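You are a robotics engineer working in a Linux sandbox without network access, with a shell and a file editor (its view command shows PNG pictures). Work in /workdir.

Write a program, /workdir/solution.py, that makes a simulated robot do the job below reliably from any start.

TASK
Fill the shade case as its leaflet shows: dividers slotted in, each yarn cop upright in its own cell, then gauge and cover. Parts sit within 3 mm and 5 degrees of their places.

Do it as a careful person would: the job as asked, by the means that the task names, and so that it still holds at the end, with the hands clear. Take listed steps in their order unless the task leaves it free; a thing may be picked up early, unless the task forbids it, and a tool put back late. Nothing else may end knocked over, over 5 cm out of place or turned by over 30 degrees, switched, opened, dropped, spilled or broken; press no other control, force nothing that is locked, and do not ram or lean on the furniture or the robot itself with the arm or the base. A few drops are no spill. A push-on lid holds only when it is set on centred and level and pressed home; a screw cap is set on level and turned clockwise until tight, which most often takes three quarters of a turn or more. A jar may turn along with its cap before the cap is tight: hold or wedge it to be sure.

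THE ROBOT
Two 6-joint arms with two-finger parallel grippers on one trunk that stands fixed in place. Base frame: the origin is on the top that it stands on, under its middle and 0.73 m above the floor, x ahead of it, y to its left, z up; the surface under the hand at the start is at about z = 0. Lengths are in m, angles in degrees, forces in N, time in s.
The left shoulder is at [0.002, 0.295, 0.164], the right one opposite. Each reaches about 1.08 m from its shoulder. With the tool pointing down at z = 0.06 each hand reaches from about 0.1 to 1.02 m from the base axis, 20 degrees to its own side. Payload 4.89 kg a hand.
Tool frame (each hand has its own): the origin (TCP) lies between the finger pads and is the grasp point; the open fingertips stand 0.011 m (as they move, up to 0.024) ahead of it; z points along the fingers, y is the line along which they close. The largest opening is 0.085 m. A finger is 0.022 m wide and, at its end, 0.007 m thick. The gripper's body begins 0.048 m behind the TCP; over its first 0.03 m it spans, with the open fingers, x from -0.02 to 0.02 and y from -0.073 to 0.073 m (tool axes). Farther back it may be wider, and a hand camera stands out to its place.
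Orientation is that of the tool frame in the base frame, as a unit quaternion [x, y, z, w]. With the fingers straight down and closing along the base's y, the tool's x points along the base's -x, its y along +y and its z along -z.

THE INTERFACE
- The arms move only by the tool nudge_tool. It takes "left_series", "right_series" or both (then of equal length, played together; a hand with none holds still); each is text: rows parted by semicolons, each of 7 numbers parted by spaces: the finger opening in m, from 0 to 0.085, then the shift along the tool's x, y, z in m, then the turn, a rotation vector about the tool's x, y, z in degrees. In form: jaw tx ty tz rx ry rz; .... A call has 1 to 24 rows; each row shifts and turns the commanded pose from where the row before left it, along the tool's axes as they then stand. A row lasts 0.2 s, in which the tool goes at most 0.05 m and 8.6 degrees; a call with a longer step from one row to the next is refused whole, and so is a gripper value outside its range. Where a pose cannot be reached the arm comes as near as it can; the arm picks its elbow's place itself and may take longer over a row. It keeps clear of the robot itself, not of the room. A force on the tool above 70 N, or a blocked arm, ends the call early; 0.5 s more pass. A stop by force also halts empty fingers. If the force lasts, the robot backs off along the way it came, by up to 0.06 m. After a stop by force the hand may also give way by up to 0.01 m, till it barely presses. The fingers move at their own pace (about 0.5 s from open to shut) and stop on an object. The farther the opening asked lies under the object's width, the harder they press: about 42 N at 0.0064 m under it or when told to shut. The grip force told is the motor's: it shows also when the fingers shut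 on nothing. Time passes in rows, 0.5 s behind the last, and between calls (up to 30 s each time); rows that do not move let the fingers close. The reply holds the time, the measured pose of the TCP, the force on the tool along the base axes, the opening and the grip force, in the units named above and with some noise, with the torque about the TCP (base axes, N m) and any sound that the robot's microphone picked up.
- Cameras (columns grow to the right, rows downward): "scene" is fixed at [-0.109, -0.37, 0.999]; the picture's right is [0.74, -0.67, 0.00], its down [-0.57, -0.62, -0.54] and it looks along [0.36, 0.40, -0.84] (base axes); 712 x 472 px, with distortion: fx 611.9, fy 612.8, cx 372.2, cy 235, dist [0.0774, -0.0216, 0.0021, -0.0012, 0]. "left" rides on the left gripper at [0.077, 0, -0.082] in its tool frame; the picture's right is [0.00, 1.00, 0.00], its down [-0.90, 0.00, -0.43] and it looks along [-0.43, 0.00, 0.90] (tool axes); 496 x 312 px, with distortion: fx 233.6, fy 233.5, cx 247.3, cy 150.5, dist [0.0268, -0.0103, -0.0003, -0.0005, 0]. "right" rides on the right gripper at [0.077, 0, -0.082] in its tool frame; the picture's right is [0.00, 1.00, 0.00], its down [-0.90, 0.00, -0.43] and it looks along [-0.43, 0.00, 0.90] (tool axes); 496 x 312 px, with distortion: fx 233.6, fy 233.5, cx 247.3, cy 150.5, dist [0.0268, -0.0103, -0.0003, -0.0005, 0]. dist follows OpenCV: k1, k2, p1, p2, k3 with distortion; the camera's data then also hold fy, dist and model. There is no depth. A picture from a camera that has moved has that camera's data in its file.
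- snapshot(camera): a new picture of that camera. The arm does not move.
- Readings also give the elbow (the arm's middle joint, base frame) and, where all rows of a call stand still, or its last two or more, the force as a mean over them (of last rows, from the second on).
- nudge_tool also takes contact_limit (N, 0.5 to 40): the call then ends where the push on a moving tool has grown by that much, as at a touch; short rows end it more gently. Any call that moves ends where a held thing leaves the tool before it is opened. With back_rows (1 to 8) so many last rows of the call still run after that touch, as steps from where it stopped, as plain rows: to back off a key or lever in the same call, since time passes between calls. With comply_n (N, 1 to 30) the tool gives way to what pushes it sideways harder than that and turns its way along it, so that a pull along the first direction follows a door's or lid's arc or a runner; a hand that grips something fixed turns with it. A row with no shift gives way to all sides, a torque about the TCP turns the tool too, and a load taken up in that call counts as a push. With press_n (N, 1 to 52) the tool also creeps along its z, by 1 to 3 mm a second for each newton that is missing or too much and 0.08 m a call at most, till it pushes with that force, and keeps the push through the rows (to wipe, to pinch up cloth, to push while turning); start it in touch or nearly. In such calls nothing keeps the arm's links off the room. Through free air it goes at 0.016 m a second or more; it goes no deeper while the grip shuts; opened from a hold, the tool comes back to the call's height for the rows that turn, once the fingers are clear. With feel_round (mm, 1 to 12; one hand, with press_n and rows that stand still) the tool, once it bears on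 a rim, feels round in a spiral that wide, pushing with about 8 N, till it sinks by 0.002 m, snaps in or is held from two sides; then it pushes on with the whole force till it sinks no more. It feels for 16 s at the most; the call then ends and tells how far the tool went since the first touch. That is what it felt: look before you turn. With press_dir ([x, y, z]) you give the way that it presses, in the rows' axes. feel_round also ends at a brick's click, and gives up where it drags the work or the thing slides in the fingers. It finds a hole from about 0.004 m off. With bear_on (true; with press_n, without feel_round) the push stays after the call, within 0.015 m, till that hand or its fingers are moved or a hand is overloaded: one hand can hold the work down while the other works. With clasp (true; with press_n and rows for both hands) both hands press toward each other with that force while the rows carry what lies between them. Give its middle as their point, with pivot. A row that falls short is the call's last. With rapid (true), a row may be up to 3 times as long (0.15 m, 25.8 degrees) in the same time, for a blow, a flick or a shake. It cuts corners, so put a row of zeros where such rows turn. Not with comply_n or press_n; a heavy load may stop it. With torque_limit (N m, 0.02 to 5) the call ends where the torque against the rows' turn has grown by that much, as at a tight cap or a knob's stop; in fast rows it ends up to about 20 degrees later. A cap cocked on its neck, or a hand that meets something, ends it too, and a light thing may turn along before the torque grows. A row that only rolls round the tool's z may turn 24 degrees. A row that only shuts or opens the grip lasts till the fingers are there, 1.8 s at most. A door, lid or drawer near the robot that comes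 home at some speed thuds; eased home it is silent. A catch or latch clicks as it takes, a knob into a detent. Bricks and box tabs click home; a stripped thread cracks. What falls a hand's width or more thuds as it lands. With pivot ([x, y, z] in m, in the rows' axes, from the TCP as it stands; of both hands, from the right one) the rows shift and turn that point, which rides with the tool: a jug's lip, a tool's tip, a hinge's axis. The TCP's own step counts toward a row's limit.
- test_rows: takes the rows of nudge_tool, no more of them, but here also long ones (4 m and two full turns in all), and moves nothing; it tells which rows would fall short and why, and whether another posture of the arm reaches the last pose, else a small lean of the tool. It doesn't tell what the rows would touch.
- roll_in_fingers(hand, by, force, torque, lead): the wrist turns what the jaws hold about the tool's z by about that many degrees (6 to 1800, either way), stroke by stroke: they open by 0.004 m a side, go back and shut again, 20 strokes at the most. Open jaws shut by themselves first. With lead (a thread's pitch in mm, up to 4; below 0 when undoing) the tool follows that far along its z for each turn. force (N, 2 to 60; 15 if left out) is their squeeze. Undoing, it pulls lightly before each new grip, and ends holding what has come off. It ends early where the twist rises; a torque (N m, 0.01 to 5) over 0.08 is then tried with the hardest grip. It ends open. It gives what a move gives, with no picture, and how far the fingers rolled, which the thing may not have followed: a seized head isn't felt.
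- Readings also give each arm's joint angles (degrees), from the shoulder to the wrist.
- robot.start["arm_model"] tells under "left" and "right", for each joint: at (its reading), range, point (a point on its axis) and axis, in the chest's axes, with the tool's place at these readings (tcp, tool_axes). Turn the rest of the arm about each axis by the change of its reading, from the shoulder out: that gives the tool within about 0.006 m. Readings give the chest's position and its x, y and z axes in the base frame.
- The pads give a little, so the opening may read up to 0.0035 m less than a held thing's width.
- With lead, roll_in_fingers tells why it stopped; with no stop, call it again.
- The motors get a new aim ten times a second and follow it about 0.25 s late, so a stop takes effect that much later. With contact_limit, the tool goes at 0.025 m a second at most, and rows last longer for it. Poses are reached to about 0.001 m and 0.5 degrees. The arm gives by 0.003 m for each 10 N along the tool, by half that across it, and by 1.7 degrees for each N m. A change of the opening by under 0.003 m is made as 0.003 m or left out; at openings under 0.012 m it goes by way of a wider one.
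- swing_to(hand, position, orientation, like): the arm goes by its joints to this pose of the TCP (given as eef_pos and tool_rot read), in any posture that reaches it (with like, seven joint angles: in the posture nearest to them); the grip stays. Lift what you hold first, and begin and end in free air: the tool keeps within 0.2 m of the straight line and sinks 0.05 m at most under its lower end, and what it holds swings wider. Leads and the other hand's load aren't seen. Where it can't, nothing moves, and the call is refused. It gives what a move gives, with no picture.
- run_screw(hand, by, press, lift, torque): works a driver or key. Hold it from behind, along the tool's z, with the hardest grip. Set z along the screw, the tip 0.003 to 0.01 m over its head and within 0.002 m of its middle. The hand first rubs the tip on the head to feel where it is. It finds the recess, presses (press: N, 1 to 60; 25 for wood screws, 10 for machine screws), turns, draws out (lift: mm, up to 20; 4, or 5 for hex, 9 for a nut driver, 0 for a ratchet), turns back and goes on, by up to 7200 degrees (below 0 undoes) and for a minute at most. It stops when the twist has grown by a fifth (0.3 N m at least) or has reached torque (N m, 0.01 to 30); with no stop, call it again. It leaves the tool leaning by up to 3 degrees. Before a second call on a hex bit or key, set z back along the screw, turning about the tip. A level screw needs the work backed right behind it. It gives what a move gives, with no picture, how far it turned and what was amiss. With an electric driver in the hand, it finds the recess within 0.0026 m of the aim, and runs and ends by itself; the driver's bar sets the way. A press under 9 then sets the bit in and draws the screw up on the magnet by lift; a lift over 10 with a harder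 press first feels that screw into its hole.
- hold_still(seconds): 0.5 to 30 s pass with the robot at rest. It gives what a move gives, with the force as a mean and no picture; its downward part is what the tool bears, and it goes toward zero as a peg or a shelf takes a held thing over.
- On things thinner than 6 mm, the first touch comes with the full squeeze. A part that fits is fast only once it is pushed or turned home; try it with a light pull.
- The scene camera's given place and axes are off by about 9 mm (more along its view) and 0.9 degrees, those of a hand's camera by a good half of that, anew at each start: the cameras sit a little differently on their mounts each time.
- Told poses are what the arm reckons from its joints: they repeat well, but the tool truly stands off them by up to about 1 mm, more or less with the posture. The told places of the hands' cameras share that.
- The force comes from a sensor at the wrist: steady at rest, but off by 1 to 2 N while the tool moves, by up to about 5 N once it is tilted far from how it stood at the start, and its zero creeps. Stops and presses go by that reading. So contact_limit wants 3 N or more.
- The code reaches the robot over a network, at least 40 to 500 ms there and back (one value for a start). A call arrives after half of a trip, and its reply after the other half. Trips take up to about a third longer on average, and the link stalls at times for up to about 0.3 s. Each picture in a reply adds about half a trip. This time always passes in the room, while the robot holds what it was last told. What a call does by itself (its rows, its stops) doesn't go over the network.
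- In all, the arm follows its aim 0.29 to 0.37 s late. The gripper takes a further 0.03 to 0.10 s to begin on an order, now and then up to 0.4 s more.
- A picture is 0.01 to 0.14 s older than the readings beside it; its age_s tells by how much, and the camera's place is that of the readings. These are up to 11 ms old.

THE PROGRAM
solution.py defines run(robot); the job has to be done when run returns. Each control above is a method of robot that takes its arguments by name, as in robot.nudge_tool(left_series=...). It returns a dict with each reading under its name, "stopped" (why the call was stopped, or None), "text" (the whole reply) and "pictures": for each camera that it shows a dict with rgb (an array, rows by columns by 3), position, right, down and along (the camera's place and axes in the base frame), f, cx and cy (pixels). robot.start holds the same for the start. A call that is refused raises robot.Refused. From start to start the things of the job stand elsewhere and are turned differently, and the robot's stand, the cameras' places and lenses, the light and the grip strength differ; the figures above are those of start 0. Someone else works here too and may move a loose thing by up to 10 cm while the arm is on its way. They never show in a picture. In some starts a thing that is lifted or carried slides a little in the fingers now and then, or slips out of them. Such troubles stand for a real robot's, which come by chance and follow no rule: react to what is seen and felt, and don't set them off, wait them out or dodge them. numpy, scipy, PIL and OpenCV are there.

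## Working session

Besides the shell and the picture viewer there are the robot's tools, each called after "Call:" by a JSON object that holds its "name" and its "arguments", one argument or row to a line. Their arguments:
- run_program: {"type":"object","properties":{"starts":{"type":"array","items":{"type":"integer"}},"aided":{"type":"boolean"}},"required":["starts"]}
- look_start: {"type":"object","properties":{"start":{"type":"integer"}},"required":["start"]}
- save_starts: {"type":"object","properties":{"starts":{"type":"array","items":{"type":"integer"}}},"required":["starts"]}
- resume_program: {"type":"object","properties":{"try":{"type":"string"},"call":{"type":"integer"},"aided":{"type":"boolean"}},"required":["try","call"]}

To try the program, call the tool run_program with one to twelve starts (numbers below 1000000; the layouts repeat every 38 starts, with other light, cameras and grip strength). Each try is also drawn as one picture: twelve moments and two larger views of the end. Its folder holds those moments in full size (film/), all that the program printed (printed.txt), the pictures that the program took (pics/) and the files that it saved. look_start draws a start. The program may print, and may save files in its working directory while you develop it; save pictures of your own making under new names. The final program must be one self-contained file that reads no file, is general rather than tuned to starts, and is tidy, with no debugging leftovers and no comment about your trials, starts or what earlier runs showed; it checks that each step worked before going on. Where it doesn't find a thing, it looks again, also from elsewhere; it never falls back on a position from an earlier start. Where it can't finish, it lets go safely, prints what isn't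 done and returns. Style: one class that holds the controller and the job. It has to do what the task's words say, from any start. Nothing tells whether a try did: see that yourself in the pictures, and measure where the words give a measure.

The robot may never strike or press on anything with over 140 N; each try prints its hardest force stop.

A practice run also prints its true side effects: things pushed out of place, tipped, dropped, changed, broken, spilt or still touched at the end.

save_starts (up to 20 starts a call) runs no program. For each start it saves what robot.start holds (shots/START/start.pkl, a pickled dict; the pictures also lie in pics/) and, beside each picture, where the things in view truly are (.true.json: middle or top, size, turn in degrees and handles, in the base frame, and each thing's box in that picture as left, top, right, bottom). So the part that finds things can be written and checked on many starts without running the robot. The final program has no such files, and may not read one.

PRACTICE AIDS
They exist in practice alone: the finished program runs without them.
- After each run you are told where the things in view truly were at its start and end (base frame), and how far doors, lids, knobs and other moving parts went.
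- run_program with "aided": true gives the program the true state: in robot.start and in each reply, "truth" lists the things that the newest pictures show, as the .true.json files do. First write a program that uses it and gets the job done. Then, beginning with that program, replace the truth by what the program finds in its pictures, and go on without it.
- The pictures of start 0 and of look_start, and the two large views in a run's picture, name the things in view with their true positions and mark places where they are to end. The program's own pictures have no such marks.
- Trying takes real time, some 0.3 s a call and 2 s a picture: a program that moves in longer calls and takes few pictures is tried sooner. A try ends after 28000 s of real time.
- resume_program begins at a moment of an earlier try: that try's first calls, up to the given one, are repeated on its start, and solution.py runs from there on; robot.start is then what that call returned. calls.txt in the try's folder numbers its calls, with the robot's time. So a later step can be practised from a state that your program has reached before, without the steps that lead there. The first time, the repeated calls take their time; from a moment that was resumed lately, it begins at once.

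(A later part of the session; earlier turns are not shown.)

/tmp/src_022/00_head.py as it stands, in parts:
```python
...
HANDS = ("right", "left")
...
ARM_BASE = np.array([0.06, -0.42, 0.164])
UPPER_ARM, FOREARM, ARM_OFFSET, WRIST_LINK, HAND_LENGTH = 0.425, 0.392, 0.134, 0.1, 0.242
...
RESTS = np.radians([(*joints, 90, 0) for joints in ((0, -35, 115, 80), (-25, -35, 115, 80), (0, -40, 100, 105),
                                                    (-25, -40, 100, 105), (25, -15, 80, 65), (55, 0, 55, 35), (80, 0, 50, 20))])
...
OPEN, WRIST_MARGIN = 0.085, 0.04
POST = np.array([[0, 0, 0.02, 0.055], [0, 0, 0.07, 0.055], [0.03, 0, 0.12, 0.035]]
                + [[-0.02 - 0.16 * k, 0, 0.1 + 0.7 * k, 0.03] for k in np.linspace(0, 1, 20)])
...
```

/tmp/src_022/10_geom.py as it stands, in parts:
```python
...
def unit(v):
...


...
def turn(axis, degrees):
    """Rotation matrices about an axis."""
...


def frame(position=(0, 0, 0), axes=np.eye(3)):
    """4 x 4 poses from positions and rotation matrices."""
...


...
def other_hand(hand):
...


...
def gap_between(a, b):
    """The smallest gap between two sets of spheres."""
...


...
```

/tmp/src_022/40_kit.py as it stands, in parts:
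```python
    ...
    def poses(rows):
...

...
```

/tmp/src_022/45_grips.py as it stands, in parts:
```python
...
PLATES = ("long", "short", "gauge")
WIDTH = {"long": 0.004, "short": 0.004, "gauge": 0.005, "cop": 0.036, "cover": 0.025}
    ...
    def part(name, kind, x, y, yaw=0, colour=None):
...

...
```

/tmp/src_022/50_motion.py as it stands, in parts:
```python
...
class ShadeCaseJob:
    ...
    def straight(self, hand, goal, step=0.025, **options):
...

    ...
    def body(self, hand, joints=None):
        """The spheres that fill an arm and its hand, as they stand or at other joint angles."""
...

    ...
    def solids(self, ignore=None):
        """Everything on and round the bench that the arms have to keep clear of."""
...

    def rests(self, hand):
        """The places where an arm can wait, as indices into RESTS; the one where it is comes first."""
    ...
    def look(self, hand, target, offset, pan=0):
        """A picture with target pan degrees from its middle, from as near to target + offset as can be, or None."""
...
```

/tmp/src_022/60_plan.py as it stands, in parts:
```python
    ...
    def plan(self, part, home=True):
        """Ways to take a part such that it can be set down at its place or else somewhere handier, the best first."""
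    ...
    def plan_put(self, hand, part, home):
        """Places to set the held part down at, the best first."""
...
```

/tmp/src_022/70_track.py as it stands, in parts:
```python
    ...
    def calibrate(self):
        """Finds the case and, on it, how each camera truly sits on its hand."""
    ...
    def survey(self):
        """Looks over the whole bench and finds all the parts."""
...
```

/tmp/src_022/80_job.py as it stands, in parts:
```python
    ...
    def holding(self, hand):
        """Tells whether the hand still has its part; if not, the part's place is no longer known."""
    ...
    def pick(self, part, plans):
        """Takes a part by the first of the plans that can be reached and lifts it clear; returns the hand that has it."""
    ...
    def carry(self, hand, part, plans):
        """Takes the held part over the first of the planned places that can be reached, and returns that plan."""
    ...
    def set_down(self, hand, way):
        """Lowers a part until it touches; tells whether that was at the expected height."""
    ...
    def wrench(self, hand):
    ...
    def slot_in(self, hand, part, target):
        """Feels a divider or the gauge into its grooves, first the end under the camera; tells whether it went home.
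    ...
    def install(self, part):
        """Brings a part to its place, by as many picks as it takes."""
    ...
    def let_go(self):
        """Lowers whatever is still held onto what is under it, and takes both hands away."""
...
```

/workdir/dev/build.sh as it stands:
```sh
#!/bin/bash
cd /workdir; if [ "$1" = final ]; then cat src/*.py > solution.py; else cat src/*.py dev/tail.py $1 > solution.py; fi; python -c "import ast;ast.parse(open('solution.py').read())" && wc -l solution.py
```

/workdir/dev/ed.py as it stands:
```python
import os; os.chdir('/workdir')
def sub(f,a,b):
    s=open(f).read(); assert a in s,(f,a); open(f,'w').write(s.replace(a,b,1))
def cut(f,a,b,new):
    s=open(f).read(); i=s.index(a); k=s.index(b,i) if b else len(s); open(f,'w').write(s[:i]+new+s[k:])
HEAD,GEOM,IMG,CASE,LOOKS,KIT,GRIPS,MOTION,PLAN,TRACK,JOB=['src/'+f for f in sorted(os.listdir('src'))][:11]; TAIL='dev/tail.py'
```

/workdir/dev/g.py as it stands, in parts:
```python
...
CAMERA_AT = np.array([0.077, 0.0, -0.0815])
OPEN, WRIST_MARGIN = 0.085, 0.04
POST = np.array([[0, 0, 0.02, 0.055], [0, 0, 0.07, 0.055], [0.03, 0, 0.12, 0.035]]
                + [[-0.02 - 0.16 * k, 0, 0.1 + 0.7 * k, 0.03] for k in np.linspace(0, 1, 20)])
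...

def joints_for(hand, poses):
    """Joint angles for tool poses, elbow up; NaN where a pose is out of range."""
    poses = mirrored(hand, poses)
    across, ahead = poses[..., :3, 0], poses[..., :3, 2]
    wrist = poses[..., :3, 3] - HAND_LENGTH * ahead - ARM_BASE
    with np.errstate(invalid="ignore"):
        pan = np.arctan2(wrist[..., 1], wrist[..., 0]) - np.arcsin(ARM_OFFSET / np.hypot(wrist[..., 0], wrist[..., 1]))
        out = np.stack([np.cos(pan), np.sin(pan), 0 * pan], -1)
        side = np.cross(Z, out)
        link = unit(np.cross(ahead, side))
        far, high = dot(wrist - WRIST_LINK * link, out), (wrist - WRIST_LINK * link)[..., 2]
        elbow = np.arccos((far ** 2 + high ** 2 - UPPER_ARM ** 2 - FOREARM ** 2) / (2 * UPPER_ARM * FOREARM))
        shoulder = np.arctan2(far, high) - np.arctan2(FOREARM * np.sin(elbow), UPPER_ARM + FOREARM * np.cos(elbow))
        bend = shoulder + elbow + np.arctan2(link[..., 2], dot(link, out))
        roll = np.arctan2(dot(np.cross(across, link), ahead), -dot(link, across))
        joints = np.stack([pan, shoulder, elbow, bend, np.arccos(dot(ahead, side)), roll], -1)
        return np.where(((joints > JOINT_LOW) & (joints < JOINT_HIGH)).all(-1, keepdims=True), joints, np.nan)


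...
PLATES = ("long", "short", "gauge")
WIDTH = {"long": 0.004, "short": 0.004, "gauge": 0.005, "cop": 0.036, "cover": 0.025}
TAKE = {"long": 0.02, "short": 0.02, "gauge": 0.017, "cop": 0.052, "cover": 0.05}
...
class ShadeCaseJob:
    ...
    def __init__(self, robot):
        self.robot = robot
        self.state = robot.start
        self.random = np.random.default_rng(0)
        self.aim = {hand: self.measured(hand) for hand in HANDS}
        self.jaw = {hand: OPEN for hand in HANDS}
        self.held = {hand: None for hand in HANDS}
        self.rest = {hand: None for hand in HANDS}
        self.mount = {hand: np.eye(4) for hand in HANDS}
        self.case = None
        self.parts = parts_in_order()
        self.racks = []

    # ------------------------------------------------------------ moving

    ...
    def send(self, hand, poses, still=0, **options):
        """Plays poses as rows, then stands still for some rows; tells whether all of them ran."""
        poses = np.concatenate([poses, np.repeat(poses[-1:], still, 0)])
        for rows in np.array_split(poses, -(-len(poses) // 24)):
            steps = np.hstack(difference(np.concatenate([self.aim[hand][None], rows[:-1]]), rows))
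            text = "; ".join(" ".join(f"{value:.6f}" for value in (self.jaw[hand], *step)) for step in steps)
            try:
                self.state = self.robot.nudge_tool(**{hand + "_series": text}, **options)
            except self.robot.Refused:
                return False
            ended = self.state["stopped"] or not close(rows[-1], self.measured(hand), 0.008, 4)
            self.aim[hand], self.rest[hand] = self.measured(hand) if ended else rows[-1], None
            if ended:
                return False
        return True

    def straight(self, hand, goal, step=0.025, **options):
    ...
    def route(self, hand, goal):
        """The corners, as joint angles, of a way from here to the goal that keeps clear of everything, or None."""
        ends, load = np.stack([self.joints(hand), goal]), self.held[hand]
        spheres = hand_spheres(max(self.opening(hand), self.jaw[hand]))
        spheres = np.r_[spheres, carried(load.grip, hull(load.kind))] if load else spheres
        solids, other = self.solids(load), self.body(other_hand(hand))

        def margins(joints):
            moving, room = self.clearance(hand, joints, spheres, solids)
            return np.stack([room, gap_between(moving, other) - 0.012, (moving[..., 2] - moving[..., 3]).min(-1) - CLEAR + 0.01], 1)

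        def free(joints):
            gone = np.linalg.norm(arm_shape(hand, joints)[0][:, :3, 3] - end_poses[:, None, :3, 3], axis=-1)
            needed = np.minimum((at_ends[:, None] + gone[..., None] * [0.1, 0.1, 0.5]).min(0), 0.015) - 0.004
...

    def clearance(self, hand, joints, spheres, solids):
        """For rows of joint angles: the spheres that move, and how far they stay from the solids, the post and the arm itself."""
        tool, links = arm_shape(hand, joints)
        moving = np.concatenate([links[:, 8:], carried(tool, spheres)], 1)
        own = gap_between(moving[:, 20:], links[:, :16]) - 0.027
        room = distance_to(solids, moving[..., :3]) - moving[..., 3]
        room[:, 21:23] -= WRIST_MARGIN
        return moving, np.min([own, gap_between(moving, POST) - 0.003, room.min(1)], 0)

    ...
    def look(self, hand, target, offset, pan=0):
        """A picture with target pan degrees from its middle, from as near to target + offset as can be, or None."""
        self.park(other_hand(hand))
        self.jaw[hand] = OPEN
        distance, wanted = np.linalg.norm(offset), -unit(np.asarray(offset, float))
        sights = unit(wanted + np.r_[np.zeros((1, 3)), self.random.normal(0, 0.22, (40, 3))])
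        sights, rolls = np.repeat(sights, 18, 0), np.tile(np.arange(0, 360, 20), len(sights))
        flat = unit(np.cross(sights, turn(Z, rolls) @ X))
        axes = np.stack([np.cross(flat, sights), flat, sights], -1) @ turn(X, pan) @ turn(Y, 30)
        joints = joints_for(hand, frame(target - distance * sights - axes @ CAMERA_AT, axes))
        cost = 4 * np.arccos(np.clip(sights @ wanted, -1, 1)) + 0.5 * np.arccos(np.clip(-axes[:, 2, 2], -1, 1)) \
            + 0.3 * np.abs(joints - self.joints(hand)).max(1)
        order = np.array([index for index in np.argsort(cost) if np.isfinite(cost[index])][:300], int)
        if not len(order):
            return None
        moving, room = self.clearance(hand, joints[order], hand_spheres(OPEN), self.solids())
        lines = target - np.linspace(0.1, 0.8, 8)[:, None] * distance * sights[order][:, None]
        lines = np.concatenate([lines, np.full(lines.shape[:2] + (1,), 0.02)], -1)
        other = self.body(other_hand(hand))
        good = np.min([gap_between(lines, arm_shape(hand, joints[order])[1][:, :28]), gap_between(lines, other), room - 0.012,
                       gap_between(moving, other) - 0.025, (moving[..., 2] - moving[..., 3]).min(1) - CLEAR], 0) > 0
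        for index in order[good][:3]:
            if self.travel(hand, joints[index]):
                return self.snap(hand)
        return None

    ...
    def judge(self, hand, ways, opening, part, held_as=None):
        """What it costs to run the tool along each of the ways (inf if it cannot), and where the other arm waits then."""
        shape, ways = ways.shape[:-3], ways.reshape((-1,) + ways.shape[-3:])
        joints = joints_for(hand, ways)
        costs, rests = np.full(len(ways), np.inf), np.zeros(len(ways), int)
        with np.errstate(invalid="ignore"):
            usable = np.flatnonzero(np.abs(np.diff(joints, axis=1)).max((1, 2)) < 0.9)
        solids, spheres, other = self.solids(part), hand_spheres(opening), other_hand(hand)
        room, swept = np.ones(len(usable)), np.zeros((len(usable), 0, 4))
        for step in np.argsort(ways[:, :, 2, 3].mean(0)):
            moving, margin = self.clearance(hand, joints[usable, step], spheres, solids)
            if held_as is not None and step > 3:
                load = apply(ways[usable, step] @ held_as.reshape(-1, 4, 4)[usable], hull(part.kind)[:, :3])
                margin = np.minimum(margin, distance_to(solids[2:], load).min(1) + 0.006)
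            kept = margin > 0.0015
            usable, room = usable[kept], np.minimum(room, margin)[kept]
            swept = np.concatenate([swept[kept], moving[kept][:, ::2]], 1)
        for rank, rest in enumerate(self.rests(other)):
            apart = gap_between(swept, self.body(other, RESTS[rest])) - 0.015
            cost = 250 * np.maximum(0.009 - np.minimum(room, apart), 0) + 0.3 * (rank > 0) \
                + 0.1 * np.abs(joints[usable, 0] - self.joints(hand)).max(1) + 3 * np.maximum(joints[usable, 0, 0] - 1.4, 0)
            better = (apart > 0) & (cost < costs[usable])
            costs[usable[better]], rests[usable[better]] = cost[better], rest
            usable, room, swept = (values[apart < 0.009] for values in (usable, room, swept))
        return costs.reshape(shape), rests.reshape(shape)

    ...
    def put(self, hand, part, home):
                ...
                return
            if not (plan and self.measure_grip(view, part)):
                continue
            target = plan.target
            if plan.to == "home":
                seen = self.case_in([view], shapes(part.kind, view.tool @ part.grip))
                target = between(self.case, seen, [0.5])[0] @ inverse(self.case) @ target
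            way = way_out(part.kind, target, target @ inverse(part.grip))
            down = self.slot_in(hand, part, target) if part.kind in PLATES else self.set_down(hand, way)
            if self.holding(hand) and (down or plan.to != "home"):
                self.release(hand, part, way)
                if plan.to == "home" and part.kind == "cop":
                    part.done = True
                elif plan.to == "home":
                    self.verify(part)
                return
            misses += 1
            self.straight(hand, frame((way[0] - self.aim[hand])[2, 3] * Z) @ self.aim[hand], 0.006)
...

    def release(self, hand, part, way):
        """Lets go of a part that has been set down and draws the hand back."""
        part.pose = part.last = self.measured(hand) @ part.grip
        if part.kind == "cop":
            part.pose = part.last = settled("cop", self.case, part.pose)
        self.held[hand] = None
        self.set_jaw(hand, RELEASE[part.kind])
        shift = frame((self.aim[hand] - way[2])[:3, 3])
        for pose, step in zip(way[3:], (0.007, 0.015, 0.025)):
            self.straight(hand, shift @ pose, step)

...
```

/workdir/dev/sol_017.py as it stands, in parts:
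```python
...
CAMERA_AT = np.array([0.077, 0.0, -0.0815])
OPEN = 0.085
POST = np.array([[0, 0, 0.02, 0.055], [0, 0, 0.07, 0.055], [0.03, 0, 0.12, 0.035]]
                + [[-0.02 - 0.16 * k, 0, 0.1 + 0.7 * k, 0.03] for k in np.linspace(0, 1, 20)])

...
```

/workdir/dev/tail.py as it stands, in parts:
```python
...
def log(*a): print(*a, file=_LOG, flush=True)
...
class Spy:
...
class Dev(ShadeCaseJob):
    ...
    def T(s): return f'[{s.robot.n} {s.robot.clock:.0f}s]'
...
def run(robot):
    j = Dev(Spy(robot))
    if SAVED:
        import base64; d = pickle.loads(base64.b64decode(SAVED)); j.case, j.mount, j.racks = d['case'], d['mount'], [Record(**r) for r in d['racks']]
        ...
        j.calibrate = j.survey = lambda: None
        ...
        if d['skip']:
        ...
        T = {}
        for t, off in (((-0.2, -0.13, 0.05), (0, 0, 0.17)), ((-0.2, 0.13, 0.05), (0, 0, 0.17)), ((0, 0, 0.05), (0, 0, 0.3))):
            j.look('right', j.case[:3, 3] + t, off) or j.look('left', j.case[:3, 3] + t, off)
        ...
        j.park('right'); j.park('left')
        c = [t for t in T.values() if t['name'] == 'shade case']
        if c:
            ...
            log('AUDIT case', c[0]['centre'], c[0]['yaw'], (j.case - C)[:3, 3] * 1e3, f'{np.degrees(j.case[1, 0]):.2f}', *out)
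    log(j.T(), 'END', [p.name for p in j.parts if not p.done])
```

```bash
cd /workdir/dev; cat > /tmp/e1.py <<'E'
from ed import *
sub(HEAD,"OPEN, WRIST_MARGIN = 0.085, 0.04\n","OPEN = 0.085\nWRIST_MARGIN, ELBOW_MARGIN, BASE_MARGIN = 0.04, 0.028, 0.008\n")
sub(GRIPS,'"cover": 0.025}','"cover": 0.0285}')
sub(MOTION,"        self.racks = []\n","        self.racks = []\n        self.barred = {hand: [np.full(3, np.inf)] for hand in HANDS}\n")
sub(MOTION,"""            if ended:
                return False
        return True""","""            if ended:
                self.barred[hand] += [] if self.state["stopped"] else [wrist_of(rows[-1])]
                return False
        return True""")
sub(GEOM,"""def joints_for(hand, poses):""",'''def wrist_of(poses):
    return poses[..., :3, 3] - HAND_LENGTH * poses[..., :3, 2]


def joints_for(hand, poses):''')
sub(GEOM,"wrist = poses[..., :3, 3] - HAND_LENGTH * ahead - ARM_BASE","wrist = wrist_of(poses) - ARM_BASE")
sub(MOTION,"self.solids(load), self.body(other_hand(hand))","self.solids(load), self.other_arm(hand)")
sub(MOTION,"other = self.body(other_hand(hand))","other = self.other_arm(hand)")
sub(MOTION,"""    def clearance(self""",'''    def other_arm(self, hand, joints=None):
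        """The spheres of the other arm that this one has to keep clear of."""
        spheres = self.body(other_hand(hand), joints)
        spheres[:8, 3] += BASE_MARGIN
        return spheres

    def clearance(self''')
sub(MOTION,"""        return moving, np.min([own, gap_between(moving, POST) - 0.003, room.min(1)], 0)""",
"""        elbow = gap_between(links[:, 19:20], POST) - ELBOW_MARGIN
        return moving, np.min([own, elbow, gap_between(moving, POST) - 0.003, room.min(1)], 0)""")
sub(PLAN,"moving[kept][:, ::2]]","moving[kept]]")
sub(PLAN,"gap_between(swept, self.body(other, RESTS[rest])) - 0.015","gap_between(swept, self.other_arm(hand, RESTS[rest])) - 0.012")
sub(PLAN,"""        return costs.reshape(shape), rests.reshape(shape)""","""        barred = np.linalg.norm(wrist_of(ways)[:, :, None] - self.barred[hand], axis=-1).min((1, 2))
        return (costs + 60 * np.maximum(0.1 - barred, 0)).reshape(shape), rests.reshape(shape)""")
sub(JOB,"""            down = self.slot_in(hand, part, target) if part.kind in PLATES else self.set_down(hand, way)
""","""            if part.kind in PLATES:
                down = self.slot_in(hand, part, target)
            else:
                down = self.seat_cover(hand, way) if part.kind == "cover" else self.set_down(hand, way)
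""")
sub(JOB,"""    def release(self""",'''    def seat_cover(self, hand, way):
        """Lowers the cover, and each time that it lands on the case's rim a little further to the side that bears."""
        for step in (0.0013, 0.0013, 0.001, 0.001, 0.0013, 0.0008, 0.0008):
            if self.set_down(hand, way) or not self.holding(hand):
                return True
            landed, loads = self.aim[hand], []
            for height in (-0.0015, 0.004):
                self.straight(hand, frame(height * Z) @ landed, 0.002, still=3)
                loads.append(self.wrench(hand))
            way = frame(step * unit(np.cross(Z, (loads[0] - loads[1])[3:]))) @ way
        return False

    def release(self''')
cut(TAIL,"        c = [t for t in T.values() if t['name'] == 'shade case']","    log(j.T(), 'END'","""        L = [t for t in T.values() if 'long div' in t['name']]; S = [t for t in T.values() if 'short div' in t['name']]
        if L and S:
            C = frame(np.mean([t['centre'] for t in L + S], 0) * [1, 1, 0], j.case[:3, :3]); out = []
            for p in j.parts:
                key = {'cop': f'{p.colour} yarn', 'long': 'long div', 'short': 'short div', 'gauge': 'gauge', 'cover': 'cover'}[p.kind]
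                h = (C @ p.home)[:3, 3]; m = [t for t in T.values() if key in t['name']]
                t = min(m, key=lambda t: np.linalg.norm(h - t['centre'])) if m else None
                if t is None: out.append(p.name + ' unseen')
                elif p.kind in ('gauge', 'cover') or np.linalg.norm(h - t['centre']) > 0.0022 or t['tilt'] > 2:
                    out.append(f"{p.name} {(t['centre'] - h) * 1e3} tilt{t['tilt']} yaw{t['yaw']}")
            log('AUDIT', [(t['centre'], t['yaw']) for t in T.values() if 'case' in t['name']], (j.case - C)[:3, 3] * 1e3, f'{np.degrees(j.case[1, 0]):.2f}', *out)
""")
sub(TAIL,"((-0.2, -0.13, 0.05), (0, 0, 0.17)), ((-0.2, 0.13, 0.05), (0, 0, 0.17)), ((0, 0, 0.05), (0, 0, 0.3))","((-0.26, -0.13, 0.05), (0.05, 0, 0.17)), ((-0.2, -0.2, 0.05), (0.05, 0.04, 0.17)), ((0, 0, 0.05), (0, 0, 0.3))")
E
python /tmp/e1.py; ./build.sh; cat off.py | head -20; (python t_plan.py "range(0,19)" > /tmp/p0.txt &  python t_plan.py "range(19,38)" > /tmp/p1.txt; wait); cat /tmp/p0.txt /tmp/p1.txt | cut -c1-330
```

```text
1826 solution.py
import sys,glob,pickle,time,os; sys.path.insert(0,'/workdir/dev')
src=''.join(open(f).read() for f in sorted(glob.glob('/workdir/src/*.py')))
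open('/workdir/dev/g.py','w').write(src)
from g import *
from sv import tile
np.set_printoptions(suppress=True,precision=2,linewidth=200)
def surveys():
    for f in sorted(glob.glob('/workdir/runs/01[12]_start*/survey.pkl'),key=lambda f:int(f.split('start')[1].split('/')[0])):
        d=pickle.load(open(f,'rb')); d['views']=[Record(**v) for v in d['views']]; d['n']=int(f.split('start')[1].split('/')[0]); yield d
def prep(v):
    v.depth=free_sight(v,None); v.light=((cv2.cvtColor(v.rgb,cv2.COLOR_RGB2GRAY)/np.float32(255))**2.2).astype('f4')
    ref=np.median(v.rgb[v.depth>1],0); v.light/=np.float32((ref.mean()/255)**2.2*2.5); v.tones=tones(v,ref)
def yaw(T): return np.degrees(np.arctan2(T[1,0],T[0,0]))
COL='red pink orange yellow green teal blue purple white grey brown black'.split()
def tpose(t):
    if 'cop' not in t['name']: return frame(t['centre'],turn(Z,t['yaw']))
    if t['centre'][2]<0.03: return frame(t['centre'],turn(Z,t['yaw']-90)@turn(Y,90))
    return frame(t['centre'])
def ready():
    if os.path.exists('/tmp/ready.pkl'): return pickle.load(open('/tmp/ready.pkl','rb'))
13 918 ['gauge(0.28,0.24,up) NONE']
Counter({'rhome': 117, 'lhome': 14, 'rlay': 12, 'llay': 2}) 104.17178416252136
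Counter({'rhome': 156, 'lhome': 15, 'rlay': 10, 'llay': 3}) 130.04518246650696Traceback (most recent call last):
  File "/tmp/e1.py", line 1, in <module>
    from ed import *
ModuleNotFoundError: No module named 'ed'
```

```bash
cd /workdir/dev; PYTHONPATH=. python /tmp/e1.py; ./build.sh; (python t_plan.py "range(0,19)" > /tmp/p0.txt &  python t_plan.py "range(19,38)" > /tmp/p1.txt; wait); cat /tmp/p0.txt /tmp/p1.txt | cut -c1-330
```

```text
1856 solution.py
13 917 ['gauge(0.28,0.24,up) NONE']
Counter({'rhome': 117, 'lhome': 14, 'rlay': 12, 'llay': 2}) 117.42139029502869
Counter({'rhome': 159, 'lhome': 12, 'rlay': 10, 'llay': 5}) 151.01345682144165
```

```bash
cd /workdir/dev; cat > x_drop.py <<'E'


class Drop(Dev):
    armed = ()
    def send(s, hand, poses, still=0, **o):
        import sys
        p = s.held[hand]
        if p and p.name in s.armed and sys._getframe(1).f_code.co_name == 'travel' and len(poses) > 3:
            s.armed = [n for n in s.armed if n != p.name]
            k = s.luck.integers(1, len(poses) + 1); jaw = s.jaw[hand]
            super().send(hand, poses[:k]); s.jaw[hand] = WIDTH[p.kind] + 0.02
            super().send(hand, poses[k - 1:k + 1], 1); s.jaw[hand] = jaw; super().send(hand, s.aim[hand][None], 2)
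            log(s.T(), 'DROPPED', p.name, k, len(poses)); return False
        return super().send(hand, poses, still, **o)
E
cat > /tmp/x3.py <<'E'
def run(robot):
    j = Drop(Spy(robot)); j.luck = np.random.default_rng(int(abs(robot.start['left_eef_pos'][0]) * 1e6) + int(robot.start['pictures']['scene']['rgb'].sum()))
    try:
        j.calibrate(); j.survey()
        first = j.luck.integers(0, 2)
        if first: j.install(j.parts[0])
        for part in (j.parts[first], j.parts[2 + j.luck.integers(0, 3)], j.parts[-2], j.parts[-1]):
            j.armed = [part.name]
            hand = j.pick(part, j.plan(part))
            if not hand: log('no pick', part.name); continue
            j.carry(hand, part, j.plan_put(hand, part, True))
            if j.holding(hand): log('not dropped'); j.let_go(); continue
            n = j.nview
            for attempt in range(2):
                for number in range(3):
                    spot = part.last[:3, 3] * [1, 1, 0] + j.random.normal(0, 0.015 * attempt, 3) * [1, 1, 0] + 0.03 * Z
                    offset = turn(Z, 120 * number + 70 * attempt) @ (0.11, 0, 0.25 + 0.02 * attempt)
                    nearer = HANDS[int(spot[1] > 0.15)]
                    j.look(nearer, spot, offset) or j.look(other_hand(nearer), spot, offset)
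            log('SAMPLE', part.name, n + 1, j.nview)
    except Exception: log(traceback.format_exc())
E
cat x_drop.py /tmp/x3.py > /tmp/x.py; ./build.sh /tmp/x.py
```

```text
1891 solution.py
```

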